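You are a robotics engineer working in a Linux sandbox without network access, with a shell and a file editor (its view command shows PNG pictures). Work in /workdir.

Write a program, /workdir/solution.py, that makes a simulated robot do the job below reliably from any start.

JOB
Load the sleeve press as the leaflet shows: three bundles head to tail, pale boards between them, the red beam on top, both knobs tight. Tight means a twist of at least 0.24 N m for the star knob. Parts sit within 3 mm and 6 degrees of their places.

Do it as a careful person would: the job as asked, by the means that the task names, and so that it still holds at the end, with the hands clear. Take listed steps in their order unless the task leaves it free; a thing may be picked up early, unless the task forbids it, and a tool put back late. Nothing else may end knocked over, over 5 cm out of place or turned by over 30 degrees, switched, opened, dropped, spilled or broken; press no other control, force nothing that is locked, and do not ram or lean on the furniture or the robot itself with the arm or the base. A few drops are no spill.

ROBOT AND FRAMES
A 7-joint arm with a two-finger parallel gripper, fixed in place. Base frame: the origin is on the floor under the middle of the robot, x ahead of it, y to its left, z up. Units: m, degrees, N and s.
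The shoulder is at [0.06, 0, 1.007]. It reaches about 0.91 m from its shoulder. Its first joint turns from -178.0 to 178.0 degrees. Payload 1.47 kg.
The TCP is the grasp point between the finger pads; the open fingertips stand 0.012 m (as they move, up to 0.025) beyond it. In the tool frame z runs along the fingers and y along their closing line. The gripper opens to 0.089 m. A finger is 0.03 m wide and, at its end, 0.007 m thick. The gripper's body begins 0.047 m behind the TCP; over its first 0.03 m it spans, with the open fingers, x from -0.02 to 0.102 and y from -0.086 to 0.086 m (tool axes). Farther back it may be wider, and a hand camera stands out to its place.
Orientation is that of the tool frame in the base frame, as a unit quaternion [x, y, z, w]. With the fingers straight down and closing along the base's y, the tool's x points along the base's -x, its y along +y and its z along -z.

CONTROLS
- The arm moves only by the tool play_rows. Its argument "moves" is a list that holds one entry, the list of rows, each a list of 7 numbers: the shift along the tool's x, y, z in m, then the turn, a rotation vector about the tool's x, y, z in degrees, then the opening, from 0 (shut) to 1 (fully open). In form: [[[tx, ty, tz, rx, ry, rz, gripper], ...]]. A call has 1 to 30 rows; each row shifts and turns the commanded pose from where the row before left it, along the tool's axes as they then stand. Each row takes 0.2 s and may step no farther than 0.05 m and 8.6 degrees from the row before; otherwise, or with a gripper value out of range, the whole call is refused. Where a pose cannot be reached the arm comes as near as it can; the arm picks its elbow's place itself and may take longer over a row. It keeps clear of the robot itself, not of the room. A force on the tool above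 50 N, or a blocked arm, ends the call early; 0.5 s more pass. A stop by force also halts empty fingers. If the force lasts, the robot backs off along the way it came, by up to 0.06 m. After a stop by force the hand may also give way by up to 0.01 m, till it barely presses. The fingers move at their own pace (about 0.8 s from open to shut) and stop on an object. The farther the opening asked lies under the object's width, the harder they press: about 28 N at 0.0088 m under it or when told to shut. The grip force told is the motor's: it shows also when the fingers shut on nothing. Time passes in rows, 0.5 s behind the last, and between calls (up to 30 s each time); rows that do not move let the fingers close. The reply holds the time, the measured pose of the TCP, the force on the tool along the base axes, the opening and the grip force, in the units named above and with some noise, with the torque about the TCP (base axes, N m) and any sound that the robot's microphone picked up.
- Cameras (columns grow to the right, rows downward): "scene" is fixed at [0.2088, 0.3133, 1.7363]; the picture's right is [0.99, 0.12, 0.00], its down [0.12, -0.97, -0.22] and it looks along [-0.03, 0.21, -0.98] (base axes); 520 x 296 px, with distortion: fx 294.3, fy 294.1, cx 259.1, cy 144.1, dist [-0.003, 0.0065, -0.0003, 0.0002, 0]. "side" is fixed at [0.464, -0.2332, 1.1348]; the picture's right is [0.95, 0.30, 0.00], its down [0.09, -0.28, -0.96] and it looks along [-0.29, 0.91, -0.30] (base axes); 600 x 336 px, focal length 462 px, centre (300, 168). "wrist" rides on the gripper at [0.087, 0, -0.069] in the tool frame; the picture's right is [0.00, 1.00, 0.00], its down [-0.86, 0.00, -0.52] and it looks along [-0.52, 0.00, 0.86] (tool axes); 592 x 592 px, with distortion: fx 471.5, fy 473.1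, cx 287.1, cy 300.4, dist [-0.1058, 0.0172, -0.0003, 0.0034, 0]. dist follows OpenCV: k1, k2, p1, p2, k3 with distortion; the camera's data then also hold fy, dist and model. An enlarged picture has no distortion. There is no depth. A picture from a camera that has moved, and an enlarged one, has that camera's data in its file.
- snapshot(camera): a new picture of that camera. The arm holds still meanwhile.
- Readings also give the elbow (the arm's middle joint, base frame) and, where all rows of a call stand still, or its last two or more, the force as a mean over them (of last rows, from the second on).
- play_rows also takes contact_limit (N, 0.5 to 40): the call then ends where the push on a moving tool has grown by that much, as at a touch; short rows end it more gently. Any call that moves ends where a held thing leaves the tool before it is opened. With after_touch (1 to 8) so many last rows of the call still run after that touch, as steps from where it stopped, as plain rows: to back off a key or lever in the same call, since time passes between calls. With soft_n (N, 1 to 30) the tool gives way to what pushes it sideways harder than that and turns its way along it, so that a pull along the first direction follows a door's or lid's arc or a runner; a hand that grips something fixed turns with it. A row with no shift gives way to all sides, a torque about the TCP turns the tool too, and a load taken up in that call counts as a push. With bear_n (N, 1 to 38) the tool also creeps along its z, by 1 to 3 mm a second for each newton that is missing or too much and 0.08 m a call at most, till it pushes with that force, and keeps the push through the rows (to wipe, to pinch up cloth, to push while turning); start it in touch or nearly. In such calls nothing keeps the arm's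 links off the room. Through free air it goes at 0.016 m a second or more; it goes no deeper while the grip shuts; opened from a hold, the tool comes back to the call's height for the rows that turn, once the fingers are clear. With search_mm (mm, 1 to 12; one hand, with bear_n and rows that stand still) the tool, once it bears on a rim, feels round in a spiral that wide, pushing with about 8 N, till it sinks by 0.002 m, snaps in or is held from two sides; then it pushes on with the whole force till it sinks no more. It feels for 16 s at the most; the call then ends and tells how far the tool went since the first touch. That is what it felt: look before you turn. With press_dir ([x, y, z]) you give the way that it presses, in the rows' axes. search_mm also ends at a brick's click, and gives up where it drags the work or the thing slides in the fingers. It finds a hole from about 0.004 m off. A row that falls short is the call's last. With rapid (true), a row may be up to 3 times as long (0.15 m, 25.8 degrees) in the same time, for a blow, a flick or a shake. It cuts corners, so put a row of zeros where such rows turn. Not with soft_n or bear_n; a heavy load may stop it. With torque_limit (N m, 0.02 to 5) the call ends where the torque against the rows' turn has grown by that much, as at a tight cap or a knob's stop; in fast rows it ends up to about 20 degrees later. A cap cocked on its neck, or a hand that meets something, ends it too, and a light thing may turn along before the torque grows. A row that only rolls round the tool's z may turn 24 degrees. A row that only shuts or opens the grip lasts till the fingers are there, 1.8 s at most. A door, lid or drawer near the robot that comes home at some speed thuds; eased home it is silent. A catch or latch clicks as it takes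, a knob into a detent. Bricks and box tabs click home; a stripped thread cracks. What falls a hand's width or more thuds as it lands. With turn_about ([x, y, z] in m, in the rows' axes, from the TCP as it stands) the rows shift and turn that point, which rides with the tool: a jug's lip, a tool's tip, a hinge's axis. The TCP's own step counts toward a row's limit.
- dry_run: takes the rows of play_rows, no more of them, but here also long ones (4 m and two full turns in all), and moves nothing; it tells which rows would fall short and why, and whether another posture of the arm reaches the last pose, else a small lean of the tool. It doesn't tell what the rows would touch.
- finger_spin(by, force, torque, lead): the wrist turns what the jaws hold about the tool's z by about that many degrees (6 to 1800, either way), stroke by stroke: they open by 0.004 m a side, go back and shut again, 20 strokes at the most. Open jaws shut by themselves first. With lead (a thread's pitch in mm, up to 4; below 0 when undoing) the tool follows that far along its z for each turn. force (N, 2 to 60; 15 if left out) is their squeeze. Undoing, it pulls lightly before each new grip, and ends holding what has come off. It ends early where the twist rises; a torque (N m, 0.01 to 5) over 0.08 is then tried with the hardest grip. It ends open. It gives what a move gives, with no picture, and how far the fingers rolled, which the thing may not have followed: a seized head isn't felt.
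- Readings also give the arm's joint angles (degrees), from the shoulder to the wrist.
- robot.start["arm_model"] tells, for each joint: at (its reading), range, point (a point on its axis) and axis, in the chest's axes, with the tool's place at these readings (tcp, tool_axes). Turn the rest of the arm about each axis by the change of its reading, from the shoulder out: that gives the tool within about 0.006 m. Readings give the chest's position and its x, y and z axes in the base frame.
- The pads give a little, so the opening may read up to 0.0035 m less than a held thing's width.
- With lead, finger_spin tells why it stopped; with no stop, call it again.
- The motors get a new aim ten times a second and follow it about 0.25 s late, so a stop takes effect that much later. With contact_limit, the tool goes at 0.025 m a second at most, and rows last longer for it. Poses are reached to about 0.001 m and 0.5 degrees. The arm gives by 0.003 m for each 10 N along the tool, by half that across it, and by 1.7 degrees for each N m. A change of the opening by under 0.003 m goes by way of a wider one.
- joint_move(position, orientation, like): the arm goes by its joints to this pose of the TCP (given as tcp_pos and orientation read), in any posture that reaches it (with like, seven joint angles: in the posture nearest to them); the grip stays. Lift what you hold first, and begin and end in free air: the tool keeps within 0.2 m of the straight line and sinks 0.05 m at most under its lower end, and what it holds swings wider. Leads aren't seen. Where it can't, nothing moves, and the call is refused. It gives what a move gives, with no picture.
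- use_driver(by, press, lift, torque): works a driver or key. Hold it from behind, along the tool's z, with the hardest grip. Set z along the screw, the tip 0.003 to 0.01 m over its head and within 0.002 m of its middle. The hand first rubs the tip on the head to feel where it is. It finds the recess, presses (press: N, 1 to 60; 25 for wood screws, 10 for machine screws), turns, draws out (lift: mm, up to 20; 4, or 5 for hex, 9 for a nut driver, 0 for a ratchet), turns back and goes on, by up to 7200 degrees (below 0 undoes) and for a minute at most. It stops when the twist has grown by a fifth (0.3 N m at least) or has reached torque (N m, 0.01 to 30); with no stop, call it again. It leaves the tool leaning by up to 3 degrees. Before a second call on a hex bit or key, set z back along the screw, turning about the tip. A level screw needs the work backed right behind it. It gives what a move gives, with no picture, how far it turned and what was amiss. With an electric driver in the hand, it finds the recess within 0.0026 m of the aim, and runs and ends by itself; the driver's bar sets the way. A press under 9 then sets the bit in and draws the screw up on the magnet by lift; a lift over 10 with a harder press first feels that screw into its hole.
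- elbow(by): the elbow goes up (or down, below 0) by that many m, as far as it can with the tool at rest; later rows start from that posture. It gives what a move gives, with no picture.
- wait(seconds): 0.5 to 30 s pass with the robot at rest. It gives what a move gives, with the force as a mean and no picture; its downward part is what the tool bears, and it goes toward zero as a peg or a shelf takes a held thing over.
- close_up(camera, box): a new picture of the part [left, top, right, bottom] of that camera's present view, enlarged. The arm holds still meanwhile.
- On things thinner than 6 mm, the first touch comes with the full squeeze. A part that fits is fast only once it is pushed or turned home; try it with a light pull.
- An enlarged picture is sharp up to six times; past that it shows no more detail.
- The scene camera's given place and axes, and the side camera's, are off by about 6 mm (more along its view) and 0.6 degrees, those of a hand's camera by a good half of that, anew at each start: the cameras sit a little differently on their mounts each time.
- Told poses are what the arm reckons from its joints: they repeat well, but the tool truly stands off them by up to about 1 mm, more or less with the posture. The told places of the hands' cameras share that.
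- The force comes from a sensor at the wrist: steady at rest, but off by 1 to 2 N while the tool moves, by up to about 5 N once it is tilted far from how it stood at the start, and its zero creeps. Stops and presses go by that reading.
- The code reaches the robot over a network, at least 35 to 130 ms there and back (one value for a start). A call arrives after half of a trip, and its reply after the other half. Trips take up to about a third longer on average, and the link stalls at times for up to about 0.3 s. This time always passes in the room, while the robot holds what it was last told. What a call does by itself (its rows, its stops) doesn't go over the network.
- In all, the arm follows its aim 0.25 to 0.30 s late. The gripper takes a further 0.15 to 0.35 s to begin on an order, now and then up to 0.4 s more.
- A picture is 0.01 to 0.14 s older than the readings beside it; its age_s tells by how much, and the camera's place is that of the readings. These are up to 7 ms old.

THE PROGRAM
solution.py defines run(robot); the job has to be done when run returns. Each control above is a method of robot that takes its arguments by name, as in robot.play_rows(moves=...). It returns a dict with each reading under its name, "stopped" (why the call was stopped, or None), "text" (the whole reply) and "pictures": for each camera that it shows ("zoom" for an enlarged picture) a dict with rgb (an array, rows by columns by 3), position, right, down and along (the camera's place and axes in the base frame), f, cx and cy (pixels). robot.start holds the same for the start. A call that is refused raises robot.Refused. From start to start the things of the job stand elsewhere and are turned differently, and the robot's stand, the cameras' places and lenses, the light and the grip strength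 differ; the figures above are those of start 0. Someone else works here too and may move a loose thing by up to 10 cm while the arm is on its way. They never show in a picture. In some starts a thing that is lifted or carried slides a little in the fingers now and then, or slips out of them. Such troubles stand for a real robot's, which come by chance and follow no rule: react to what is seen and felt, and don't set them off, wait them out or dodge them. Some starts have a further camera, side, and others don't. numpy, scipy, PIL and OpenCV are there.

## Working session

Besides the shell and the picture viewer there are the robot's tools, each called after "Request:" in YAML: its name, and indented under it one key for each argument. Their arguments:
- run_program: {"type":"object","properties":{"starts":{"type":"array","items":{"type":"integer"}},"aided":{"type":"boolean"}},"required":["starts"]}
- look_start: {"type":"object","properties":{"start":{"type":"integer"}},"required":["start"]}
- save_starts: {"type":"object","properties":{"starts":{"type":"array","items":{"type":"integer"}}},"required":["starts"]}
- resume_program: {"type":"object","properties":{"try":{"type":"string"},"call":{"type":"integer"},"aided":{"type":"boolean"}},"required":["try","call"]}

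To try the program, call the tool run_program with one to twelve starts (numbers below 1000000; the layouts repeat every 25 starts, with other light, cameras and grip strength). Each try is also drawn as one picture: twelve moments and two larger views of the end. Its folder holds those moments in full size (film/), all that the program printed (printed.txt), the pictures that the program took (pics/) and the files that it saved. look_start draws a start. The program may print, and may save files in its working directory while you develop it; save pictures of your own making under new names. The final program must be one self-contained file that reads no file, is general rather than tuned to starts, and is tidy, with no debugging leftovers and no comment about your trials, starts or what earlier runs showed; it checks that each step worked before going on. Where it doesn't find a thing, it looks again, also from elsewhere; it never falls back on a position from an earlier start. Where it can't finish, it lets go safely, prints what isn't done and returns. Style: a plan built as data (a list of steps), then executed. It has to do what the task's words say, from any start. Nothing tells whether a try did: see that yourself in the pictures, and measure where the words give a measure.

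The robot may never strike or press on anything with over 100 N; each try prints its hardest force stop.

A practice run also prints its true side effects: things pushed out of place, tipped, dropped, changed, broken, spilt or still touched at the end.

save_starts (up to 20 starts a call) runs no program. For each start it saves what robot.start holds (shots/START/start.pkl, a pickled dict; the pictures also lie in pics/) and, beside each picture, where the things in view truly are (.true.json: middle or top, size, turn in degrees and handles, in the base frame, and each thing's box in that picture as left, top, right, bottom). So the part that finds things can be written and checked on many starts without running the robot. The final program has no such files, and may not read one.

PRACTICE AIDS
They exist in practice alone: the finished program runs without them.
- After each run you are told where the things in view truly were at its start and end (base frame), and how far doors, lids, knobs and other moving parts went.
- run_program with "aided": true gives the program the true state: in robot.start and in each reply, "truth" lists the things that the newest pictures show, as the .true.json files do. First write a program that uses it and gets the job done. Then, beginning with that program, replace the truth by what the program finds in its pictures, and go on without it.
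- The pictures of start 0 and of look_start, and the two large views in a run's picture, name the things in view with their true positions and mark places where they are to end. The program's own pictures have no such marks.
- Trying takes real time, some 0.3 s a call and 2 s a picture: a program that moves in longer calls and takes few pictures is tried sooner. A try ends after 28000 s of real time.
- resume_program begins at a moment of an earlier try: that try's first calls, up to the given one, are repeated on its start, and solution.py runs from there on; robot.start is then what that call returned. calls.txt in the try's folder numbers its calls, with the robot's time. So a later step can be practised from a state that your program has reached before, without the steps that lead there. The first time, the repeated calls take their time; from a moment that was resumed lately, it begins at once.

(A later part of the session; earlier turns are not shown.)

```bash
cd /workdir && cat src/a_geo.py src/b_parts.py src/c_vision.py
```

```text
"""Load the sleeve press: bundle, board, bundle, board, bundle, beam, two knobs.

Lengths are in metres and angles in degrees. Poses are 4x4 matrices in the base frame. The press
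frame has its origin in the middle of the bed's top face, x to the right as the leaflet shows it
and y away from the robot. A part's frame has its origin in the middle of its top face and x along
its length (on a bundle, towards the wide end).
"""
import re
from dataclasses import dataclass

import cv2
import numpy as np
from scipy.ndimage import gaussian_filter1d
from scipy.optimize import least_squares
from scipy.spatial.transform import Rotation

# ---------------------------------------------------------------------------------- geometry

UP = np.array([0.0, 0.0, 1.0])


def wrap(angle, period=360):
    return (angle + period / 2) % period - period / 2


def spin(axis, angle):
    return Rotation.from_euler(axis, angle, degrees=True).as_matrix()


def frame(axes=np.eye(3), origin=(0, 0, 0)):
    pose = np.eye(4)
    pose[:3, :3], pose[:3, 3] = axes, origin
    return pose


def level(origin, yaw=0.0):
    return frame(spin("z", yaw), origin)


def nudge(change):
    """The pose for a shift and a rotation vector."""
    return frame(Rotation.from_rotvec(change[3:], degrees=True).as_matrix(), change[:3])


def step_between(a, b):
    """The shift and the rotation vector, in a's axes, that lead from a to b."""
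    step = inverse(a) @ b
    return np.r_[step[:3, 3], Rotation.from_matrix(step[:3, :3]).as_rotvec(degrees=True)]


def shifted(pose, shift):
    return frame(pose[:3, :3], pose[:3, 3] + shift)


def carry(pose, points):
    return np.asarray(points, float) @ pose[:3, :3].T + pose[:3, 3]


def inverse(pose):
    return np.linalg.inv(pose)


def yaw_of(pose):
    return np.degrees(np.arctan2(pose[1, 0], pose[0, 0]))


def slant_of(pose):
    return np.degrees(np.arccos(np.clip(pose[2, 2], -1, 1)))


def gap(a, b):
    """The level distance between two poses."""
    return np.hypot(*(a[:2, 3] - b[:2, 3]))


def twist(a, b):
    return np.linalg.norm(step_between(a, b)[3:])


def fingertip(opening):
    """How far the fingertips stand beyond the TCP."""
    return np.interp(opening, [0, 0.018, 0.04, 0.055, 0.071, 0.089],
                     [0.0245, 0.0253, 0.024, 0.0222, 0.0185, 0.0123])


# ------------------------------------------------------------------------------------- parts

# Weights of red, green and blue by which a face is brighter than what lies round it.
GREY, BROWN, RED = (-1, 0, 1), (1, -1, 0), (0.7, -0.7, 0)
PALE, WHITE, NOT_YELLOW = (0.6, 0.4, 0), (0, 0.4, 0.6), (0, 0, 0.6)


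@dataclass(frozen=True, eq=False)
class Kind:
    """The shape of a thing. A row of edges holds a point of the top face's border, its outward
    normal, the colour weights, and how far down the side face has the top's colour."""
    name: str
    size: tuple
    period: float        # the turn after which it looks the same
    grain: float         # the step in which it is searched for
    edges: np.ndarray
    width: float = 0.0   # between the finger pads


def border(corners, colour, side=0.0, spacing=0.004, z=0.0):
    """Edge rows along a line through the corners, with the face to its left."""
    rows = []
    for a, b in zip(np.array(corners[:-1]), np.array(corners[1:])):
        length = np.linalg.norm(b - a)
        count = max(1, round(length / spacing))
        normal = np.array([b[1] - a[1], a[0] - b[0]]) / length
        rows += [[*(a + (b - a) * (k + 0.5) / count), z, *normal, 0, *colour, side]
                 for k in range(count)]
    return np.array(rows)


def oblong(length, width, colour, side=0.0, narrow=None, z=0.0):
    x, wide, slim = length / 2, width / 2, (narrow or width) / 2
    return np.r_[border([(-x, -slim), (x, -wide)], colour, side, 0.004, z),
                 border([(x, wide), (-x, slim)], colour, side, 0.004, z),
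                 border([(x, -wide), (x, wide)], colour, side, 0.002, z),
                 border([(-x, slim), (-x, -slim)], colour, side, 0.002, z)]


def disc(x, radius, count):
    turn = np.linspace(0, 2 * np.pi, count + 1)
    return border(np.c_[x + radius * np.cos(turn), radius * np.sin(turn)], PALE)


def hole(x, radius, count):
    return disc(x, radius, count) * [1, 1, 1, -1, -1, 1, 1, 1, 1, 1]


def star(radius, depth, lobes, side):
    turn = np.linspace(0, 2 * np.pi, 8 * lobes + 1)
    reach = radius - depth * (1 - np.cos(lobes * turn)) / 2
    return border(np.c_[reach * np.cos(turn), reach * np.sin(turn)], GREY, side)


ROD_X, ROD_HEIGHT, PITCH = 0.094, 0.111, 0.00125
PLAIN_TIP = 0.008         # how far a knob slips onto a rod before the thread takes
ROD_HOLES = np.r_[hole(ROD_X, 0.0055, 8), hole(-ROD_X, 0.0055, 8)]
STRAP = np.r_[border([(0.0138, 0.018), (0.0138, -0.018)], NOT_YELLOW, spacing=0.002),
              border([(-0.012, -0.018), (-0.012, 0.018)], NOT_YELLOW, spacing=0.002)]

KIT = Kind("kit board", (0.620, 0.340, 0.012), 180, 0.006, oblong(0.620, 0.340, BROWN))
BED = Kind("press bed", (0.230, 0.084, 0.016), 180, 0.002, oblong(0.230, 0.084, GREY, z=-0.0015))
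ROD = Kind("rod", (0.008, 0.008, ROD_HEIGHT), 1, 0.0002, np.r_[disc(0, 0.003, 24), disc(0, 0.0041, 24)])
BUNDLE = Kind("bundle", (0.150, 0.057, 0.020), 360, 0.002,
              np.r_[oblong(0.151, 0.0567, WHITE, narrow=0.027), STRAP], 0.046)
BOARD = Kind("board", (0.220, 0.056, 0.010), 180, 0.002,
             np.r_[oblong(0.2205, 0.0562, PALE), ROD_HOLES], 0.056)
BEAM = Kind("beam", (0.220, 0.040, 0.016), 180, 0.002,
            np.r_[oblong(0.2205, 0.0404, RED, 0.016), ROD_HOLES], 0.040)
KNOB = Kind("knob", (0.036, 0.036, 0.021), 360 / 7, 0.001,
            np.r_[star(0.0183, 0.0035, 7, 0.013), hole(0, 0.0043, 16)], 0.036)


# ------------------------------------------------------------------------------------ vision


class View:
    """A picture with its camera. mount is the camera's true pose within the told one."""

    def __init__(self, picture, mount=np.eye(4)):
        axes = np.column_stack([picture["right"], picture["down"], picture["along"]])
        self.told = frame(Rotation.from_matrix(axes).as_matrix(), picture["position"])
        self.mount = mount
        self.focal = np.array([picture["f"], picture.get("fy", picture["f"])])
        self.centre = np.array([picture["cx"], picture["cy"]])
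        self.dist = picture.get("dist", [0] * 5)
        self.rgb = cv2.GaussianBlur(np.float32(picture["rgb"]), (0, 0), 0.7) + 8
        self.clear = np.pad(np.ones(np.array(self.rgb.shape[:2]) - 4, np.float32), 2)

    @property
    def pose(self):
        return self.told @ self.mount

    def project(self, points):
        local = carry(inverse(self.pose), points)
        x, y = np.clip(local[:, :2] / np.maximum(local[:, 2:], 1e-3), -1.3, 1.3).T
        k1, k2, p1, p2, k3 = self.dist
        r = x * x + y * y
        swell = 1 + r * (k1 + r * (k2 + r * k3))
        return self.centre + self.focal * np.c_[x * swell + 2 * p1 * x * y + p2 * (r + 2 * x * x),
                                                y * swell + 2 * p2 * x * y + p1 * (r + 2 * y * y)]

    def slid_to(self, pose, z):
        """The pose shifted along the line of sight, where a fit is least certain, to that height."""
        sight = pose[:3, 3] - self.pose[:3, 3]
        return shifted(pose, sight * (z - pose[2, 3]) / sight[2])

    def hide_fingers(self, tool, opening):
        tip = fingertip(opening)
        for side in (-1, 1):
            corners = [(x, side * (opening / 2 + y), z)
                       for z, thick in ((tip + 0.001, 0.009), (-0.01, 0.028), (-0.04, 0.045))
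                       for x in (-0.017, 0.017) for y in (-0.0005, thick)]
            hull = cv2.convexHull(np.int32(self.project(carry(tool, corners))))
            cv2.fillConvexPoly(self.clear, hull, 0)

    def sample(self, pixels):
        """The colours at a grid of pixels, and which of them show the room."""
        pixels = np.float32(pixels)
        return (cv2.remap(self.rgb, pixels, None, cv2.INTER_LINEAR, borderMode=cv2.BORDER_REPLICATE),
                cv2.remap(self.clear, pixels, None, cv2.INTER_NEAREST) > 0.5)

    def from_above(self, pose, half, step):
        """The logarithm of the colours on a square of the pose's xy plane; rows run along y."""
        ticks = np.arange(-half, half + 1) * step
        grid = np.stack([*np.meshgrid(ticks, ticks), np.zeros((len(ticks),) * 2)], -1)
        rgb, clear = self.sample(self.project(carry(pose, grid.reshape(-1, 3))).reshape(*grid.shape[:2], 2))
        return np.log(rgb), clear


@dataclass
class Edges:
    """The points of a border that are in view, each with the nearest edge in the picture."""
    view: View
    points: np.ndarray
    outward: np.ndarray
    pixels: np.ndarray
    normals: np.ndarray
    found: np.ndarray

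    def misses(self, pose):
        apart = self.view.project(carry(pose, self.points)) - self.pixels
        return np.sum(apart * self.normals, 1) * self.found


def find_edges(view, kind, pose, reach):
    """Searches across the border, up to reach pixels either way."""
    points, outward, colour, side = np.split(kind.edges, [3, 6, 9], axis=1)
    pixels = view.project(carry(pose, points))
    along = view.project(carry(pose, points + 1e-4 * np.cross(UP, outward))) - pixels
    along /= np.linalg.norm(along, axis=1, keepdims=True) + 1e-12
    normals = np.c_[-along[:, 1], along[:, 0]]
    side_shown = np.sum((view.project(carry(pose, points - side * UP)) - pixels) * normals, 1)
    points = points - side * UP * (side_shown[:, None] > 0)
    pixels = view.project(carry(pose, points))
    steps = np.arange(-reach - 4, reach + 4.1, 0.25)
    lines = pixels[:, None] + steps[:, None] * normals[:, None]
    rgb, clear = view.sample(lines)
    rgb = (rgb + view.sample(lines + along[:, None])[0] + view.sample(lines - along[:, None])[0]) / 3
    fall = -10 * gaussian_filter1d(rgb, 3, axis=1, order=1) / gaussian_filter1d(rgb, 16, axis=1)
    fall = np.sum(fall * colour[:, None], 2) * clear
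    peaks = (fall >= np.roll(fall, 1, 1)) & (fall > np.roll(fall, -1, 1)) & (abs(steps) <= reach)
    strength = peaks * fall
    best = np.arange(len(points)), np.argmax(strength * (1 - 0.6 * abs(steps) / reach), 1)
    keep = clear[:, abs(steps) <= 3].all(1) & (side_shown < 8)
    return Edges(view, points[keep], outward[keep], lines[best][keep], normals[keep],
                 strength[best][keep] > 0.04)


def solve(misses, start, scale, weight):
    """Least squares that forgives misses far above scale and holds each unknown near zero."""
    def residuals(x):
        ratio = misses(x) / scale
        return np.r_[weight * scale * np.sign(ratio) * np.sqrt(np.log1p(ratio ** 2)), x]
    return least_squares(residuals, start, max_nfev=25).x


@dataclass
class Sighting:
    """A fitted pose, the share of the border that is in view, and the share of that which fits."""
    pose: np.ndarray
    seen: float
    match: float

    @property
    def sure(self):
        return self.seen > 0.25 and self.match > 0.6

    @property
    def merit(self):
        return self.match + self.seen / 4


# How far a fit may be expected to shift and turn a thing, along and about its own axes.
LYING = np.array([0.01, 0.01, 0.004, 0.3, 1, 8])
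HELD = np.array([0.01, 0.002, 0.004, 0.1, 4, 4])


def fit(view, kind, guess, spread=LYING, reaches=(12, 6, 3, 3)):
    """Moves the thing from the guess till its border lies on the picture's edges."""
    tolerance = max(1.7, 0.0008 * view.focal[0] / np.linalg.norm((view.pose - guess)[:3, 3]))
    change = np.zeros(6)
    for reach in np.maximum(reaches, np.ceil(tolerance + 0.5)):
        edges = find_edges(view, kind, guess @ nudge(change * spread), reach)
        change = solve(lambda c: edges.misses(guess @ nudge(c * spread)), change, reach / 3, 0.4)
    pose = guess @ nudge(change * spread)
    fits = edges.found & (abs(edges.misses(pose)) < tolerance)
    ends = abs(edges.outward[:, 0]) > 0.7
    match = min(fits[group].sum() / max(group.sum(), 10) for group in (ends, ~ends))
    return Sighting(pose, len(fits) / len(kind.edges), match)


def candidates(view, kind, centre, radius, count):
    """The level poses round centre at which the thing's border shows the most contrast."""
    step = kind.grain
    half, margin = round(radius / step), round(np.hypot(*kind.size[:2]) / 2 / step) + 8
    colours, clear = view.from_above(level(centre), half + margin, step)
    edges = kind.edges[np.linspace(0, len(kind.edges) - 1, 48).astype(int)]
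    planes = {tuple(weights): np.where(clear, colours @ np.float32(weights), np.nan)
              for weights in edges[:, 6:9]}
    size = 2 * half + 1
    best, yaws = np.zeros((size, size)), np.zeros((size, size))
    for yaw in np.arange(0, kind.period, np.degrees(4 * step / kind.size[0])):
        turn = spin("z", yaw)
        total, seen = np.zeros((2, size, size), np.float32)
        for edge in edges:
            inner, outer = (np.rint(turn @ (edge[:3] + edge[3:6] * by) / step).astype(int) + margin
                            for by in (-1.7 * step, 1.7 * step + edge[9] / 5))
            plane = planes[tuple(edge[6:9])]
            contrast = (plane[inner[1]:, inner[0]:][:size, :size]
                        - plane[outer[1]:, outer[0]:][:size, :size])
            total += np.fmax(np.minimum(contrast / 0.3, 1), 0)
            seen += ~np.isnan(contrast)
        score = total / np.maximum(seen, 0.7 * len(edges))
        yaws[score > best] = yaw
        best = np.maximum(best, score)
    found = []
    while len(found) < count and best.max() > 0.45:
        row, column = np.unravel_index(best.argmax(), best.shape)
        found.append(level(centre + step * np.array([column - half, row - half, 0]), yaws[row, column]))
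        cv2.circle(best, (int(column), int(row)), 14, 0, -1)
    return found


def detect(view, kind, centre, radius, count=1):
    """The things of that kind that lie round centre, the clearest first."""
    fits = [fit(view, kind, pose) for pose in candidates(view, kind, centre, radius, count + 2)]
    return sorted((s for s in fits if s.sure), key=lambda s: -s.merit)


def calibrate(borders, press):
    """Fits the wrist camera's mount and the press to its borders as seen in several views.
    Returns the mount, the press and the mean miss in pixels."""
    spread = np.array([0.005, 0.005, 0.005, 0.5, 0.5, 0.5, 0.02, 0.02, 5])

    def poses(x):
        change = x * spread
        return nudge(change[:6]), press @ level((*change[6:8], 0), change[8])

    def misses(x):
        mount, pose = poses(x)
        for edges in borders:
            edges.view.mount = mount
        return np.concatenate([edges.misses(pose) for edges in borders])

    x = solve(misses, solve(misses, np.zeros(9), 20, 0.3), 2, 0.3)
    return *poses(x), np.mean(abs(misses(x)))
```

```bash
cd /workdir && cat src/d_arm.py
```

```text
# --------------------------------------------------------------------------------------- arm

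SHOULDER = np.array([0.06, 0.0, 1.007])
FULL_OPENING = 0.0887
REACH = 0.644
CAMERA = np.array([0.087, 0.0, -0.069])


class Setback(Exception):
    """A step didn't go as planned."""


def hand(heading, tilt=0.0):
    """Tool axes for fingers that point down, with the camera towards heading and raised by tilt."""
    return spin("z", heading) @ np.diag([1.0, -1.0, -1.0]) @ spin("y", tilt)


def heading_of(tool):
    return np.degrees(np.arctan2(tool[0, 1], -tool[1, 1]))


def bearing(pose):
    return np.degrees(np.arctan2(pose[1, 3] - SHOULDER[1], pose[0, 3] - SHOULDER[0]))


def roll_of(tool):
    """About how far the last joint is turned."""
    return wrap(heading_of(tool) - bearing(tool))


def stretch(tool):
    """The distance that upper arm and forearm have to span; the wrist is offset by 0.076 m."""
    span = carry(tool, (0, 0, -0.247)) - SHOULDER
    along = span @ tool[:3, 2]
    return np.hypot(np.sqrt(span @ span - along ** 2) - 0.076, along)


def reachable(tool):
    return stretch(tool) <= REACH and abs(roll_of(tool)) < 160


def drawn_in(tool):
    """The pose itself or, if it is too far out, the nearest one in reach at that height."""
    inward = -0.002 * spin("z", bearing(tool))[:, 0]
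    for _ in range(150):
        if stretch(tool) <= REACH + 0.002:
            break
        tool = shifted(tool, inward)
    return tool


def at_height(pose, z):
    return shifted(pose, (z - pose[2, 3]) * UP)


def aimed_at(point, heading, tilt, distance):
    """The tool pose from which the wrist camera sees the point, a little above the fingers."""
    axes = hand(heading, tilt)
    return drawn_in(frame(axes, point - axes @ (CAMERA + distance * spin("y", -24)[:, 2])))


def hand_points(opening):
    """Points on the fingers, and points on the gripper's body and camera, in the tool frame."""
    def block(xs, ys, zs):
        axes = [np.linspace(a, b, int(np.ceil((b - a) / 0.006)) + 1) for a, b in (xs, ys, zs)]
        points = np.stack(np.meshgrid(*axes), -1).reshape(-1, 3)
        skin = np.any((points == points.min(0)) | (points == points.max(0)), 1)
        return np.r_[points[skin], points[skin] * [1, -1, 1]]

    y, tip = opening / 2, fingertip(opening)
    fingers = np.r_[block((-0.015, 0.015), (y, y + 0.007), (tip - 0.01, tip)),
                    block((-0.015, 0.015), (y, y + 0.013), (tip - 0.04, tip - 0.009))]
    body = np.r_[block((-0.015, 0.015), (y, y + 0.022), (tip - 0.052, tip - 0.042)),
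                 block((-0.015, 0.015), (y, y + 0.031), (tip - 0.062, tip - 0.053)),
                 block((-0.008, 0.008), (y, y + 0.04), (tip - 0.07, tip - 0.063)),
                 block((-0.008, 0.008), (0.04, 0.057 + 0.66 * y), (tip - 0.082, tip - 0.071)),
                 block((-0.026, 0.038), (0, 0.051), (-0.15, -0.046)),
                 block((-0.055, -0.026), (0, 0.019), (-0.116, -0.077)),
                 block((0.076, 0.1), (0, 0.015), (-0.08, -0.062)),
                 block((0.038, 0.112), (0, 0.015), (-0.1, -0.078))]
    return fingers, body


class Arm:
    """Moves given as poses, on top of the robot's rows."""

    def __init__(self, robot):
        self.robot = robot
        self.reply = robot.start
        self.aim = self.pose      # the commanded pose, from which the next rows count
        self.opening = FULL_OPENING

    @property
    def pose(self):
        return frame(Rotation.from_quat(self.reply["orientation"]).as_matrix(), self.reply["tcp_pos"])

    @property
    def width(self):
        return self.reply["grip_width"]

    def do(self, control, **arguments):
        """Calls a control, and returns why it stopped early, if it did."""
        try:
            self.reply = getattr(self.robot, control)(**arguments)
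        except self.robot.Refused as refusal:
            raise Setback(f"{control} was refused: {refusal}")
        self.aim = self.pose
        stopped = self.reply["stopped"] or ""
        if "left the tool" in stopped:
            raise Setback("the part slipped out of the fingers")
        return stopped

    def picture(self, camera):
        return self.robot.snapshot(camera=camera)["pictures"][camera]

    def play(self, poses, **limits):
        grip = min(self.opening / FULL_OPENING, 1)
        rows = [[*map(float, step_between(a, b)), float(grip)] for a, b in zip([self.aim, *poses], poses)]
        stopped = self.do("play_rows", moves=[rows], **limits)
        # Taking up only a part of what the arm misses by keeps it from hunting round its aim.
        missed = step_between(self.pose, poses[-1])
        if not stopped and np.linalg.norm(missed[:3]) < 0.002 and np.linalg.norm(missed[3:]) < 1.5:
            self.aim = self.pose @ nudge(0.6 * missed)
        return stopped

    def path(self, goal, step):
        """A straight line, on which the hand turns the way that keeps its last joint in range."""
        start = self.aim
        turn = wrap(bearing(goal) - bearing(start)) + roll_of(goal) - roll_of(start)
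        lean, lean_at_goal = (spin("z", -heading_of(p)) @ p[:3, :3] for p in (start, goal))
        bend = Rotation.from_matrix(lean.T @ lean_at_goal).as_rotvec(degrees=True)
        shift = goal[:3, 3] - start[:3, 3]
        count = int(max(np.linalg.norm(shift) / step, (abs(turn) + np.linalg.norm(bend)) / 7)) + 1
        return [drawn_in(frame(spin("z", heading_of(start) + turn * part) @ lean
                               @ Rotation.from_rotvec(bend * part, degrees=True).as_matrix(),
                               start[:3, 3] + shift * part))
                for part in np.arange(1, count + 1) / count]

    def move(self, goal, step=0.03):
        """Goes through free air to the goal."""
        for _ in range(6):
            poses = self.path(goal, step)
            stopped = self.play((poses + poses[-1:])[:30])
            if stopped:
                raise Setback(f"the arm was stopped: {stopped}")
            if gap(self.pose, poses[-1]) < 0.005 and twist(self.pose, poses[-1]) < 3:
                return
        raise Setback("a pose was out of reach")

    def settle(self, goal):
        """Goes to the goal as exactly as the arm can."""
        for tolerance in (0.0004, 0.0004, 0.0005, 0.0006, 0.0007):
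            self.move(goal)
            if gap(self.pose, goal) < tolerance and twist(self.pose, goal) < 0.4:
                return

    def feel(self, goal, force):
        """Goes slowly towards the goal, and tells whether something was met on the way."""
        poses = self.path(goal, 0.005)
        return bool(self.play((poses + poses[-1:])[:30], contact_limit=force))

    def grip(self, opening):
        self.opening = opening
        self.play([self.aim] * 2)

    def rise_to(self, height):
        if self.pose[2, 3] < height - 0.005:
            self.move(at_height(self.aim, height), 0.02)

    def unwind(self, height):
        """Puts the elbow back over the line from shoulder to hand, if it has wandered off."""
        if abs(self.reply["joint angles"][2]) > 40:
            self.rise_to(height + 0.06)
            self.do("joint_move", position=self.reply["tcp_pos"], orientation=self.reply["orientation"],
                    like=[float(bearing(self.pose)), 10, 0, 110, 0, 50, float(-roll_of(self.pose))])

    def travel(self, goal, height):
        """Goes up to the height, across, and down to the goal."""
        height = max(height, min(self.pose[2, 3], goal[2, 3]))
        self.rise_to(height)
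        if goal[2, 3] < height - 0.005:
            self.move(at_height(goal, height))
        self.move(goal)
```

```bash
cd /workdir && wc src/* && sed -n 1,420p src/e_job.py
```

```text
   85   289  2314 src/a_geo.py
   73   474  3418 src/b_parts.py
  196  1148  9088 src/c_vision.py
  184   886  7622 src/d_arm.py
  610  3430 29018 src/e_job.py
 1148  6227 51460 total
# --------------------------------------------------------------------------------------- job

TABLE_GUESS = 0.74        # where the search for the kit begins; the bed's height is then felt
TIGHT = 0.24              # N m
ATTEMPTS = 6
LEFT, RIGHT = -1, 1

# The kit, in the press frame.
KIT_TOP, RAIL_TOP, TABLE_TOP, LEAFLET_Y = -0.016, -0.006, -0.028, 0.18
FIXTURES = ([((0, -0.03, KIT_TOP), KIT.size), ((0, 0, TABLE_TOP), (2, 2)), ((0, 0, 0), BED.size)]
            + [((x, 0, ROD_HEIGHT), (0.008, 0.008)) for x in (-ROD_X, ROD_X)]
            + [((x, y, RAIL_TOP), (length, 0.01))
               for x, length in ((-0.22, 0.15), (0.175, 0.05)) for y in (-0.03, 0.07)]
            + [((0, y + 0.02, TABLE_TOP + 1.4 * (y - 0.14)), (0.8, 0.04))     # the leaning leaflet
               for y in (0.18, 0.22, 0.26, 0.30, 0.34)])
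SUPPLY = {BUNDLE: 3, BOARD: 2, BEAM: 1, KNOB: 2}

# Where a part may be laid down for a new grip: x, y, the height of its foot, and yaw.
RESTS = {BUNDLE: [(x, -0.148, KIT_TOP, 0) for x in (0, -0.19, 0.19)],
         BOARD: [(-0.177, 0.02, RAIL_TOP, 90), (-0.262, 0.02, RAIL_TOP, 90), (-0.1, -0.14, KIT_TOP, 0)],
         BEAM: [(0.175, 0.02, RAIL_TOP, 90), (0.1, -0.14, KIT_TOP, 0)],
         KNOB: [(x, -0.13, KIT_TOP, 0) for x in (0.15, 0.05, -0.05)]}

# Views: the x and y looked at, the hand's heading and tilt, and the distance.
FRONT_VIEW = (0, 0, 90, 28, 0.36)
OVERVIEWS = [(-0.17, -0.03, 90, 28, 0.40), (0.17, -0.03, 90, 28, 0.40)]
OUTER_VIEWS = [(0, -0.16, 90, 20, 0.36), (-0.32, -0.08, 90, 28, 0.36), (0.33, -0.05, 90, 20, 0.36),
               (0, 0.09, 180, 20, 0.32)]
BED_VIEWS = [(0, 0, 45, 28, 0.28), (0, 0, 135, 20, 0.28), (0, 0, 220, 15, 0.27)]

# Grips, the best first: the hand's tilt, the pads' offset from the part's middle towards the
# camera, and how far the fingers reach below its top. The tilt lifts the camera over the rods.
GRIPS = {BUNDLE: [(tilt, 0, depth) for depth in (0.017, 0.012) for tilt in (13, 20, 27, 35)],
         BOARD: [(tilt, offset, depth) for depth in (0.016, 0.008) for offset in (0.026, 0.014, 0.036)
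                 for tilt in (20, 25, 30, 35)],
         BEAM: [(tilt, offset, 0.014) for offset in (0.025, 0.012, 0.034) for tilt in (8, 14, 22, 30)],
         KNOB: [(tilt, 0, 0.013) for tilt in (0, 1, 2, 3, 4, 10, 20, 30)]}

# Shifts along x and y and turns with which a part that has met a rod's tip is tried anew.
TRIALS = [(0, 0, 0), (0, 0, 0), (0.001, 0, 0), (-0.001, 0, 0), (0, 0.001, 0), (0, -0.001, 0),
          (0, 0, 0.6), (0, 0, -0.6)]


@dataclass(eq=False)
class Thing:
    kind: Kind
    pose: np.ndarray


@dataclass
class Grip:
    """A way to take a part and the place that it can be brought to that way."""
    tool: np.ndarray      # in the part's frame
    opening: float
    place: np.ndarray


def tool_on(kind, way, tilt, offset, depth):
    tip, (sin, cos) = fingertip(kind.width), (np.sin(np.radians(tilt)), np.cos(np.radians(tilt)))
    origin = (offset - (tip - 0.006) * sin, 0, tip * cos + 0.015 * sin - depth)
    return level((0, 0, 0), way) @ frame(hand(0, tilt), origin)


def clearance(points, pose, size):
    """How far the points keep from a block that reaches down from this top face."""
    local = carry(inverse(pose), points)
    return np.max(np.c_[abs(local[:, :2]) - np.array(size[:2]) / 2, local[:, 2]], 1).min()


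def facing_robot(pose):
    """The level pose whose y points away from the robot."""
    away = bearing(pose) - 90
    return level(pose[:3, 3], away + wrap(yaw_of(pose) - away, 180))


def aligned(pose, other, kind):
    """Of the poses in which the thing looks the same, the one nearest to the other."""
    turn = yaw_of(pose) - yaw_of(other)
    return pose @ level((0, 0, 0), wrap(turn, kind.period) - turn)


def spine(thing):
    """Points along a thing's middle line."""
    half = (thing.kind.size[0] - thing.kind.size[1]) / 2
    return carry(thing.pose, np.linspace((-half, 0, 0), (half, 0, 0), 15))


def overlap(a, b):
    apart = np.linalg.norm((spine(a)[:, None] - spine(b))[..., :2], axis=2).min()
    return apart < 0.3 * (a.kind.size[1] + b.kind.size[1])


class Job:
    def __init__(self, robot):
        self.arm = Arm(robot)
        self.mount = np.eye(4)
        self.press = None
        self.loose = []       # the parts known to lie about
        self.stack = []       # the parts in the press, from the bed up
        self.knobs = {}       # the knobs that are on their rods, by side
        self.knob_grips = {}  # the tool's pose in each of those knobs' frames
        self.held = None      # the part in the fingers, with its pose in the tool frame
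        self.taken_from = None

    @property
    def stack_height(self):
        return sum(thing.kind.size[2] for thing in self.stack)

    @property
    def travel_height(self):
        return self.press[2, 3] + ROD_HEIGHT + (0.06 if self.knobs else 0.046)

    def rod_top(self, side):
        return self.press @ level((side * ROD_X, 0, ROD_HEIGHT))

    def wanted(self, kind):
        """How many parts of that kind should still lie about."""
        return SUPPLY[kind] - sum(thing.kind is kind for thing in [*self.stack, *self.knobs.values()])

    def above_stack(self, thing):
        """How far the thing's foot is above the top of the stack."""
        return thing.pose[2, 3] - thing.kind.size[2] - self.press[2, 3] - self.stack_height

    def is_on_stack(self, thing):
        return overlap(thing, Thing(BED, self.press)) and abs(self.above_stack(thing)) < 0.004

    def travel(self, goal):
        if self.held is None:
            self.arm.unwind(self.travel_height)
        self.arm.travel(goal, self.travel_height)

    # ---- looking

    def look(self):
        view = View(self.arm.picture("wrist"), self.mount)
        view.hide_fingers(self.arm.pose, self.arm.width)
        return view

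    def face(self, x, y, heading, tilt, distance):
        self.arm.opening = FULL_OPENING
        self.travel(aimed_at(carry(self.press, (x, y, 0)), yaw_of(self.press) + heading, tilt, distance))

    def look_from(self, *view):
        self.face(*view)
        return self.look()

    def find_press(self):
        """Finds the bed roughly: the kit board from the scene camera, then the bed from the wrist."""
        for swing in (0, -50, 100):
            if swing:
                pivot = level(SHOULDER)
                self.arm.move(pivot @ level((0, 0, 0), swing) @ inverse(pivot) @ self.arm.pose)
            scene = View(self.arm.picture("scene"))
            for kit in candidates(scene, KIT, np.r_[SHOULDER[:2], TABLE_GUESS + KIT.size[2]], 0.85, 2):
                self.press = facing_robot(kit) @ level((0, 0.03, -KIT_TOP))
                beds = detect(self.look_from(*FRONT_VIEW), BED, self.press[:3, 3], 0.12)
                if beds:
                    self.press = facing_robot(beds[0].pose)
                    return
        raise Setback("the press wasn't found")

    def feel_bed(self):
        """Takes the bed's height from a touch with the shut fingers."""
        arm = self.arm
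        arm.opening = 0
        touch = self.press @ tool_on(KNOB, 180, 20, 0.01, 0)
        self.travel(shifted(touch, 0.02 * UP))
        if not arm.feel(shifted(touch, -0.02 * UP), 3):
            raise Setback("the bed wasn't felt")
        self.press = at_height(self.press, carry(arm.pose, (-0.015, 0, fingertip(0)))[2])
        arm.move(shifted(arm.aim, 0.02 * UP))

    def bed_border(self, view):
        return [find_edges(view, BED, aligned(bed.pose, self.press, BED), 2)
                for bed in detect(view, BED, self.press[:3, 3], 0.03)[:1]]

    def rod_borders(self, side):
        """Looks straight down on a rod's tip, with the hand standing as it does over a held board."""
        top, axes = self.rod_top(side), hand(yaw_of(self.press) + 180, 20)
        self.travel(frame(axes, top[:3, 3] + 0.14 * UP - axes @ CAMERA))
        view = self.look()
        tips = candidates(view, ROD, top[:3, 3], 0.007, 1)
        if not tips:
            raise Setback("a rod's tip wasn't seen")
        tip = find_edges(view, ROD, level(tips[0][:3, 3], yaw_of(top)), 1.5)
        tip.points = carry(inverse(self.press) @ top, tip.points)
        return [tip] * 4 + [find_edges(view, BED, fit(view, BED, self.press).pose, 2)]

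    def measure_press(self):
        """Fits the camera's mount and the press to views of the bed, then of the rods as well."""
        views = [self.look_from(*view) for view in OVERVIEWS + BED_VIEWS]
        borders = sum(map(self.bed_border, views), [])
        if len(borders) < 3:
            raise Setback("the bed wasn't seen well")
        self.mount, self.press, _ = calibrate(borders, self.press)
        borders += self.rod_borders(LEFT) + self.rod_borders(RIGHT)
        self.mount, self.press, miss = calibrate(borders, self.press)
        if miss > 1.5:
            raise Setback("the views of the press disagree")
        for view in views:
            view.mount = self.mount
        self.list_parts(views[:len(OVERVIEWS)])

    def list_parts(self, views):
        """Notes the loose parts in the views; of two that overlap, the better fit counts."""
        sightings = []
        for view in views:
            eye, along = view.pose[:3, 3], view.pose[:3, 2]
            for kind in filter(self.wanted, SUPPLY):
                top = self.press[2, 3] + kind.size[2] + RESTS[kind][0][2]
                on_kit = eye + along * (top - eye[2]) / along[2]
                on_stack = carry(self.press, (0, 0, self.stack_height + kind.size[2]))
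                found = detect(view, kind, on_kit, 0.24, self.wanted(kind))
                found += [s for s in detect(view, kind, on_stack, 0.1) if s.match > 0.75]
                sightings += [(s.merit, Thing(kind, self.resting(view, kind, s.pose))) for s in found]
        self.loose = []
        for _, thing in sorted(sightings, key=lambda sighting: -sighting[0]):
            if (sum(other.kind is thing.kind for other in self.loose) < self.wanted(thing.kind)
                    and carry(inverse(self.press), thing.pose[:3, 3])[1] < LEAFLET_Y
                    and (self.is_on_stack(thing) or not overlap(thing, Thing(BED, self.press)))
                    and not any(overlap(thing, other) for other in [*self.loose, *self.knobs.values()])):
                self.loose.append(thing)

    def survey(self):
        """Looks over the kit, and farther round it as long as a part is missing."""
        views = [self.look_from(*view) for view in OVERVIEWS]
        self.list_parts(views)
        for view in OUTER_VIEWS:
            if len(self.loose) < sum(map(self.wanted, SUPPLY)):
                views.append(self.look_from(*view))
                self.list_parts(views)

    def resting(self, view, kind, pose):
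        """A pose that is nearly flat on the kit, its rails or the table is taken to be so."""
        if slant_of(pose) < 2.5:
            pose = level(pose[:3, 3], yaw_of(pose))
            for support in (KIT_TOP, TABLE_TOP, *[RAIL_TOP] * (kind in (BOARD, BEAM))):
                top = self.press[2, 3] + support + kind.size[2]
                if abs(pose[2, 3] - top) < 0.0045:
                    return view.slid_to(pose, top)
        return pose

    def follow(self, thing):
        """Measures a part anew in a wrist picture, and returns how far it was off."""
        view = self.look()
        sighting = fit(view, thing.kind, thing.pose)
        if sighting.match < 0.75:
            sighting = max([sighting, *detect(view, thing.kind, thing.pose[:3, 3], 0.03)],
                           key=lambda s: s.match)
        if not sighting.sure:
            raise Setback(f"the {thing.kind.name} isn't seen where it was")
        pose = aligned(self.resting(view, thing.kind, sighting.pose), thing.pose, thing.kind)
        outline = thing.kind.edges[:, :3]
        off = np.linalg.norm(carry(pose, outline) - carry(thing.pose, outline), axis=1).max()
        thing.pose = pose
        return off

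    def measure_held(self):
        """Measures how the part sits in the fingers, and returns where it is."""
        kind, view = self.held.kind, self.look()
        if abs(self.arm.width - kind.width) > 0.006:
            raise Setback(f"the {kind.name} isn't between the fingers")
        guess = self.arm.pose @ self.held.pose
        sighting = fit(view, kind, guess, HELD)
        if sighting.match < 0.75:
            slid = [guess @ nudge((x, 0, 0, 0, pitch, 0)) for x in (-0.008, 0, 0.008) for pitch in (-6, 0, 6)]
            sighting = max([sighting, *(fit(view, kind, pose, HELD, (24, 12, 6, 3, 3)) for pose in slid)],
                           key=lambda s: s.match)
        if sighting.match < 0.5:
            raise Setback(f"the {kind.name} can't be made out in the fingers")
        pose = sighting.pose
        if kind is KNOB and abs(pose[2, 3] - guess[2, 3]) < 0.004:      # too small to tell its distance
            pose = view.slid_to(pose, guess[2, 3])
        self.held.pose = inverse(self.arm.pose) @ pose
        return pose

    # ---- planning grips

    def is_free(self, tool, opening, part):
        """Whether the hand can come down to this pose without touching anything but the part."""
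        blocks = [(self.press @ level(top), size) for top, size in FIXTURES]
        for thing in self.loose + self.stack:
            if thing is not part and thing.kind is BUNDLE:
                blocks += [(thing.pose @ level((x, 0, 0)), (0.03, 0.045 + 0.2 * x))
                           for x in (-0.06, -0.03, 0, 0.03, 0.06)]
            elif thing is not part:
                blocks.append((thing.pose, thing.kind.size))
        fingers, body = (carry(tool, points) for points in hand_points(opening))
        return all(clearance(fingers, *block) > 0.001 and clearance(body, *block) > 0.003
                   for block in blocks)

    def plan_grip(self, part, places):
        """The best grip that takes the part to one of the places, or None."""
        kind = part.kind
        ways = np.arange(0, 360, 15) if kind is KNOB else (0, 180)
        for shape in GRIPS[kind]:
            for spare in (0.016, 0.009):
                options = []
                for way in ways:
                    tool = tool_on(kind, way, *shape)
                    for place in places:
                        put = place @ tool
                        if kind is KNOB:
                            place = place @ level((0, 0, 0), bearing(put) - heading_of(put))
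                            put = place @ tool
                        take = part.pose @ tool
                        over = shifted(put, self.entry_rise(kind, place) * UP)
                        if all(map(reachable, (take, shifted(take, 0.03 * UP), put, over))):
                            cost = abs(roll_of(take)) + 3 * abs(wrap(heading_of(put) - yaw_of(self.press) - 170))
                            options.append((cost, take, put, Grip(tool, kind.width + spare, place)))
                for _, take, put, grip in sorted(options, key=lambda option: option[0]):
                    if all(self.is_free(pose, opening, part) for pose in (take, put)
                           for opening in (kind.width, grip.opening)):
                        return grip
        return None

    def entry_rise(self, kind, place):
        """How far above its place a part is lined up: just over the rods if it goes onto them."""
        if kind in (BOARD, BEAM) and gap(place, self.press) < 0.01:
            return self.press[2, 3] + ROD_HEIGHT + 0.005 + kind.size[2] - place[2, 3]
        return 0.004 if kind is KNOB else 0.012

    def rests(self, part):
        """The free places where the part may be laid down."""
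        poses = [self.press @ level((x, y, foot + part.kind.size[2]), yaw + way)
                 for x, y, foot, yaw in RESTS[part.kind] for way in (0, 180)]
        outline = part.kind.edges[:, :3] - 0.005 * UP
        return [pose for pose in poses
                if all(clearance(carry(pose, outline), other.pose, other.kind.size) > 0.004
                       and gap(pose, other.pose) > 0.03 for other in self.loose if other is not part)]

    # ---- handling

    def pick(self, part, places):
        """Takes the part with a grip that suits one of the places, and returns that place."""
        arm, kind = self.arm, part.kind
        for rise in (0.10, 0.035):
            for _ in range(3):
                grip = self.plan_grip(part, places)
                if grip is None:
                    raise Setback(f"there is no room to grip the {kind.name}")
                arm.opening = grip.opening
                above = drawn_in(shifted(part.pose @ grip.tool, rise * UP))
                if gap(above, arm.pose) < 0.04 and twist(above, arm.pose) < 16:
                    arm.move(above)
                else:
                    self.travel(above)
                if self.follow(part) < 0.008:
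                    break
        take = part.pose @ grip.tool
        arm.move(shifted(take, 0.03 * UP))
        if arm.feel(take, 5) and arm.pose[2, 3] > take[2, 3] + 0.003:
            raise Setback(f"the fingers met something beside the {kind.name}")
        if self.follow(part) > 0.005:
            raise Setback(f"the {kind.name} was moved")
        arm.grip(0)
        self.loose.remove(part)
        self.held, self.taken_from = Thing(kind, inverse(grip.tool)), part.pose
        if abs(arm.width - kind.width) > 0.006:
            raise Setback(f"the fingers missed the {kind.name}")
        arm.move(shifted(arm.aim, 0.012 * UP), 0.004)
        return grip.place

    def tool_for(self, place):
        """The tool pose that brings the held part to the place; a knob is only shifted."""
        if self.held.kind is not KNOB:
            return place @ inverse(self.held.pose)
        return shifted(self.arm.aim, place[:3, 3] - (self.arm.aim @ self.held.pose)[:3, 3])

    def is_at(self, pose, place, tolerance):
        """Whether the held part's ends, or a knob's middle, are within tolerance of the place."""
        turn = 0 if self.held.kind is KNOB else np.radians(twist(pose, place))
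        return gap(pose, place) < tolerance and turn * ROD_X < 1.5 * tolerance

    def bring_over(self, place):
        self.travel(at_height(place @ inverse(self.held.pose), self.travel_height))
        self.measure_held()

    def line_up(self, place, rise):
        """Holds the part that far over the place, allowing for how it sits in the fingers."""
        kind, over = self.held.kind, shifted(place, rise * UP)
        for tolerance in (0.0007, 0.0007, 0.001, 0.0015):
            if not self.is_free(self.tool_for(place), kind.width + 0.004, None):
                raise Setback(f"the {kind.name} has slid too far in the fingers")
            if kind is KNOB and slant_of(self.arm.pose @ self.held.pose) > 6:
                raise Setback("the knob sits askew in the fingers")
            self.arm.settle(self.tool_for(over))
            if self.is_at(self.measure_held(), over, tolerance):
                return
        raise Setback(f"the {kind.name} can't be lined up")

    def lower(self, place):
        """Lowers the held part till it bears on something, and returns how far it is above the place."""
        arm = self.arm
        arm.feel(at_height(arm.aim, self.tool_for(place)[2, 3] - 0.004), 4)
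        return (arm.pose @ self.held.pose)[2, 3] - place[2, 3]

    def seat(self, place):
        """Brings the held part down to its place on the stack, over the rods if it has holes."""
        kind = self.held.kind
        entry = self.entry_rise(kind, place)
        for x, y, yaw in TRIALS:
            self.line_up(place @ level((x, y, 0), yaw), entry)
            short = self.lower(place)
            for _ in range(3):
                if 0.003 < short < entry - 0.011:      # on the rods, and only rubbing
                    short = self.lower(place)
            if short <= 0.003:
                break
            self.arm.move(shifted(self.arm.aim, (entry - short) * UP), 0.005)
            self.measure_held()
        else:
            raise Setback(f"the {kind.name} stops {short * 1000:.0f} mm above its place")
        for _ in range(3):
            if self.is_at(self.measure_held(), place, 0.0009):
                return
            self.arm.move(shifted(self.arm.aim, 0.003 * UP))
            self.arm.settle(self.tool_for(shifted(place, 0.003 * UP)))
            self.lower(place)
```

```bash
cd /workdir && sed -n 420,620p src/e_job.py; cat dbg.py; cat mkexp.py; cat show.sh; cat build.sh
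```

```text
    def let_go(self):
        """Opens the fingers and draws them up. The part then counts as loose."""
        arm, kind = self.arm, self.held.kind
        part = Thing(kind, arm.pose @ self.held.pose)
        self.held = None
        self.loose.append(part)
        arm.grip(kind.width + 0.014)
        arm.move(shifted(arm.aim, 0.03 * UP), 0.01)
        return part

    def lay_down(self, place):
        self.travel(shifted(place @ inverse(self.held.pose), 0.035 * UP))
        self.lower(place)
        self.let_go()

    def fetch(self, kind, places):
        """Takes a loose part of that kind, if need be by way of a resting place, for one of the places."""
        for _ in range(3):
            parts = sorted((part for part in self.loose if part.kind is kind), key=self.precedence)
            parts = list(filter(self.is_on_stack, parts)) or parts
            if not parts:
                raise Setback(f"no {kind.name} was found")
            for part in parts:
                if self.plan_grip(part, places):
                    return self.pick(part, places)
            for part in parts:
                rests = [rest for rest in self.rests(part) if gap(rest, part.pose) > 0.005]
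                if self.plan_grip(part, rests):
                    self.lay_down(self.pick(part, rests))
                    break
        raise Setback(f"no {kind.name} can be gripped")

    def precedence(self, part):
        """Bundles are taken from left to right, other parts from the press outwards."""
        x = carry(inverse(self.press), part.pose[:3, 3])[0]
        return x if part.kind is BUNDLE else abs(x)

    def free_hand(self):
        """Puts back what the fingers hold, and raises the hand."""
        arm = self.arm
        arm.do("wait", seconds=0.5)
        if self.held and arm.width > 0.015:
            places = [place for place in [self.taken_from, *self.rests(self.held)]
                      if gap(place, self.press) > 0.1 and reachable(place @ inverse(self.held.pose))
                      and self.is_free(place @ inverse(self.held.pose), arm.width, None)]
            self.lay_down((places or [self.taken_from])[0])
        self.held = None
        if self.press is not None:
            arm.rise_to(self.travel_height)

    def recover(self):
        """Frees the hand after a setback, and looks where the parts now are."""
        self.free_hand()
        if self.loose or self.stack:
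            self.survey()

    # ---- the steps

    def stack_up(self, kind, yaw=0):
        """Lays a part on the stack and sees that it sits in place. A bundle's wide end points to yaw."""
        places = [self.press @ level((0, 0, self.stack_height + kind.size[2]), turn)
                  for turn in np.arange(yaw, yaw + 360, kind.period)]
        for tolerance in (0.0018, 0.0018, 0.0022, 0.0026):
            for part in self.loose:
                if part.kind is kind and self.is_on_stack(part) and any(
                        gap(part.pose, place) < tolerance and twist(part.pose, place) < 3 for place in places):
                    self.loose.remove(part)
                    self.stack.append(part)
                    return
            place = self.fetch(kind, places)
            self.bring_over(place)
            self.seat(place)
            part = self.let_go()
            self.arm.rise_to(self.travel_height)
            self.follow(part)
        raise Setback(f"the {kind.name} doesn't stay in its place")

    def set_knob(self, side):
        """Slips a knob over a rod's tip, down to where the thread begins."""
        arm = self.arm
        place = self.fetch(KNOB, [shifted(self.rod_top(side), KNOB.size[2] * UP)])
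        grip = inverse(self.held.pose)
        self.bring_over(place)
        for _ in range(3):
            self.line_up(place, self.entry_rise(KNOB, place))
            self.lower(place)
            arm.play([arm.aim] * 5, bear_n=8, search_mm=4)
            knob = self.measure_held()
            if place[2, 3] - knob[2, 3] > 0.6 * PLAIN_TIP and gap(knob, place) < 0.007:
                self.knobs[side], self.knob_grips[side] = Thing(KNOB, shifted(place, -PLAIN_TIP * UP)), grip
                self.held = None
                return
            arm.move(shifted(arm.aim, 0.012 * UP), 0.005)
            self.measure_held()
        raise Setback("the knob doesn't go onto the rod")

    def reach_knob(self, side):
        """Brings the fingers round a knob that is on its rod, unless they are there already."""
        arm, tool = self.arm, self.knobs[side].pose @ self.knob_grips[side]
        arm.opening = KNOB.width + 0.016
        if np.linalg.norm((tool - arm.pose)[:3, 3]) > 0.007:
            self.travel(shifted(tool, 0.025 * UP))
            if arm.feel(tool, 5):
                raise Setback("the fingers met something beside the knob")

    def turn_knob(self, side, angle, **limits):
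        """Turns a knob down by about the angle, and returns why it stopped short, if it did."""
        knob = self.knobs[side]
        stopped = self.arm.do("finger_spin", by=float(min(angle, 1800)), lead=PITCH * 1000, **limits)
        descent = self.arm.reply["fingers rolled"] / 360 * PITCH
        knob.pose = shifted(knob.pose, -min(descent, self.above_stack(knob)) * UP)
        return stopped

    def leave_knob(self, side):
        """Draws the open fingers up, and sees that the knob is as far down as it was turned."""
        arm, knob = self.arm, self.knobs[side]
        arm.move(shifted(arm.aim, 0.025 * UP), 0.01)
        seen = detect(self.look(), KNOB, knob.pose[:3, 3], 0.005)
        if not seen:
            raise Setback("the knob isn't seen on its rod")
        if seen[0].pose[2, 3] > knob.pose[2, 3] + 0.0045:
            knob.pose = at_height(knob.pose, seen[0].pose[2, 3])
            raise Setback("the knob hasn't gone down its rod")

    def run_down(self, side):
        """Turns a knob down to just above the beam, so that the beam stays level till both are on."""
        self.reach_knob(side)
        for _ in range(4):
            angle = 360 * (self.above_stack(self.knobs[side]) - 0.0007) / PITCH
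            if angle < 40 or self.turn_knob(side, angle):
                break
        self.leave_knob(side)

    def tighten(self, side, torque):
        """Turns a knob till it resists with the torque or, if the fingers slip first, is surely tight."""
        self.reach_knob(side)
        reached = 0
        for _ in range(3):
            if reached < torque:
                stopped = self.turn_knob(side, 720, torque=torque)
                slipped = re.search(r"about ([\d.]+) N m", stopped)
                reached = torque if "asked for" in stopped else float(slipped[1]) if slipped else reached
        self.leave_knob(side)
        if reached < TIGHT + 0.02:
            raise Setback("the knob doesn't come tight")


PLAN = [
    ("find the press", Job.find_press),
    ("feel the bed's height", Job.feel_bed),
    ("measure the press", Job.measure_press),
    ("lay the first bundle, wide end to the right", Job.stack_up, BUNDLE, 0),
    ("lay the first board", Job.stack_up, BOARD),
    ("lay the second bundle, wide end to the left", Job.stack_up, BUNDLE, 180),
    ("lay the second board", Job.stack_up, BOARD),
    ("lay the third bundle, wide end to the right", Job.stack_up, BUNDLE, 0),
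    ("lay the red beam", Job.stack_up, BEAM),
    ("set a knob on the left rod", Job.set_knob, LEFT),
    ("run the left knob down", Job.run_down, LEFT),
    ("set a knob on the right rod", Job.set_knob, RIGHT),
    ("run the right knob down", Job.run_down, RIGHT),
    ("tighten the right knob", Job.tighten, RIGHT, 0.33),
    ("tighten the left knob", Job.tighten, LEFT, 0.33),
    ("check that the right knob is still tight", Job.tighten, RIGHT, 0.29),
    ("check that the left knob is still tight", Job.tighten, LEFT, 0.29),
    ("take the hand away", Job.face, *FRONT_VIEW),
]


def carry_out(job, name, action, *arguments):
    """Does one step, with new tries after setbacks, and tells whether it worked."""
    for attempt in range(ATTEMPTS):
        try:
            if attempt:
                job.recover()
            action(job, *arguments)
            return True
        except Setback as setback:
            print(f"{name}: {setback}")
    return False


def run(robot):
    job = Job(robot)
    for number, step in enumerate(PLAN):
        if not carry_out(job, *step):
            carry_out(job, "let go", Job.free_hand)
            print("Not done:", "; ".join(name for name, *_ in PLAN[number:]))
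            return
    print("The press is loaded and both knobs are tight.")


# ---- dev hooks
import time as _t, sys as _sys, pickle as _pk
_FN=[0]
_LOG=open('dbg.txt','w',buffering=1); _J=[None]
def _p(*a): print(*a,file=_LOG)
def _f(pose):
    j=_J[0]
    if j is not None and j.press is not None: pose=inverse(j.press)@pose
    e=Rotation.from_matrix(pose[:3,:3]).as_euler('ZYX',degrees=True)
    return '[%.1f %.1f %.1f | %.1f p%.1f r%.1f]'%(*pose[:3,3]*1000,*e)
def _ft(pose):
    j=_J[0]
    if j is not None and j.press is not None: pose=inverse(j.press)@pose
    return '[%.1f %.1f %.1f | h%.1f t%.1f]'%(*pose[:3,3]*1000,heading_of(pose),np.degrees(np.arcsin(pose[2,0])))
_init=Job.__init__
def _i(self,robot): _init(self,robot); _J[0]=self
Job.__init__=_i
_do=Arm.do; _N=[0]
_STD=('clock','tcp_pos','orientation','contact_force','wrist_torque','grip_width','finger_force','joint angles','elbow','chest position','chest axes','mean force','stops so far',"joints allow a turn about the tool's z of",'truth')
def _d(self,control,**k):
    try: return _do(self,control,**k)
    finally:
        _N[0]+=1; r=self.reply
        ex=' / '.join(l for l in r['text'].split('\n') if l.split(':')[0] not in _STD)
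        f=_sys._getframe(1); names=[]
        while f and len(names)<4: names.append(f.f_code.co_name); f=f.f_back
        names=[n for n in names if n not in('play','_w','<listcomp>')]
        kk={a:(round(float(b),2) if isinstance(b,float) else b) for a,b in k.items() if a not in('moves','position','orientation','like')}
        ex=ex.replace('the force on the tool changed by as much as was asked; the commanded pose now lies on the row\'s line, as far along as the tool got','TOUCH')
        if control!='snapshot':
            _p(f"  {_N[0]} t{r['clock']:.0f} {'<'.join(names[:3])} {len(k['moves'][0]) if 'moves' in k else control} {kk or ''} {_ft(self.pose)} w{r['grip_width']*1000:.1f} F{r['contact_force']} J{np.round(r['joint angles']).astype(int).tolist()} S{stretch(self.pose):.3f} {ex[:260]}")
Arm.do=_d
_pic=Arm.picture
def _pc(self,cam):
    r=_pic(self,cam); _N[0]+=1
    d=(inverse(self.pose)@View(r).told)[:3,3]*1000
    _p(f"  {_N[0]} snapshot {cam} {d.round(1) if cam=='wrist' else ''}"); return r
Arm.picture=_pc
def _wrap(name,show):
    f=getattr(Job,name)
    def _w(self,*a,**k):
        r=f(self,*a,**k); _p('>',name,show(self,r,*a)); return r
    setattr(Job,name,_w)
    for i,s in enumerate(PLAN):
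        if s[1] is f: PLAN[i]=(s[0],_w,*s[2:])
_wrap('measure_press',lambda s,r:f"press {(s.press[:3,3]*1000).round(1)} {yaw_of(s.press):.2f} mount {(s.mount[:3,3]*1000).round(1)} {Rotation.from_matrix(s.mount[:3,:3]).as_rotvec(degrees=True).round(2)}")
_wrap('list_parts',lambda s,r,v:' '.join(t.kind.name+_f(t.pose) for t in s.loose))
_wrap('follow',lambda s,r,t:f"{t.kind.name} {_f(t.pose)} off {r*1000:.1f}")
_wrap('measure_held',lambda s,r:f"{s.held.kind.name} {_f(s.arm.pose@s.held.pose)} in hand {(s.held.pose[:3,3]*1000).round(1)}")
_wrap('lower',lambda s,r,p:f"short {r*1000:.1f} {_f(s.arm.pose@s.held.pose)}")
_wrap('leave_knob',lambda s,r,side:f"{_f(s.knobs[side].pose)} above {s.above_stack(s.knobs[side])*1000:.1f}")
_wrap('turn_knob',lambda s,r,side,a:f"{side} by {a:.0f} -> {r} above {s.above_stack(s.knobs[side])*1000:.1f}")
_fit=fit
def fit(view,kind,guess,*a,**k):
    r=_fit(view,kind,guess,*a,**k); n=_sys._getframe(1).f_code.co_name
    if n not in('detect','<listcomp>','<genexpr>') or (n!='<genexpr>' and kind is KNOB and 'leave_knob' in (_sys._getframe(2).f_code.co_name,_sys._getframe(3).f_code.co_name)):
        j=_J[0]; _FN[0]+=1
        _p(f"    fit#{_FN[0]} {n} {kind.name} {_f(r.pose)} {r.seen:.2f}/{r.match:.2f}")
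        with open('fits.pkl','ab') as f: _pk.dump(dict(i=_FN[0],n=n,told=view.told,mount=view.mount,kind=kind.name,guess=guess,a=a,pose=r.pose,tool=j.arm.pose,w=j.arm.width,press=j.press),f)
    return r
_co=carry_out
def carry_out(job,name,*a):
    _p('=====',name); return _co(job,name,*a)
_print=print
def print(*a,**k):
    _print(*a,**k)
    if 'file' not in k: _print('!!!',*a,file=_LOG)
"""python3 mkexp.py RUN exp.py : V.py + state of that run's press/mount + experiment"""
import sys
from fv import *
d=glob.glob('runs/'+sys.argv[1]+'*')[0]; e=fits(d)[-1]
open('solution.py','w').write(open('V.py').read()+open('dbg.py').read()+f"\n_PRESS=np.array({e['press'].tolist()})\n_MOUNT=np.array({e['mount'].tolist()})\n"+'''
def _job(robot,n=6):
    j=Job(robot); j.press=_PRESS; j.mount=_MOUNT; h=0
    for k,y in [(BUNDLE,0),(BOARD,0),(BUNDLE,180),(BOARD,0),(BUNDLE,0),(BEAM,0)][:n]:
        h+=k.size[2]; j.stack.append(Thing(k,j.press@level((0,0,h),y)))
    return j
'''+open(sys.argv[2]).read())
#!/bin/bash
# show.sh RUN from to [width] : compact log lines
d=$(ls -d runs/$1*|head -1)
sed -n "$2,$3p" $d/dbg.txt | grep -v ' snapshot ' | sed -e 's/ J\[[^]]*\]//; s/ S0\.[0-9]*//; s/move<travel<travel/trav/; s/the force on the tool changed by as much as was asked; the calls* ends* here/TOUCH/' | cut -c1-${4:-170}
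#!/bin/bash
cd /workdir; cat src/[a-e]_*.py > V.py; cp V.py solution.py
[ "$1" = final ] || cat dbg.py >> solution.py
python3 -c "import ast;ast.parse(open('solution.py').read())"
```

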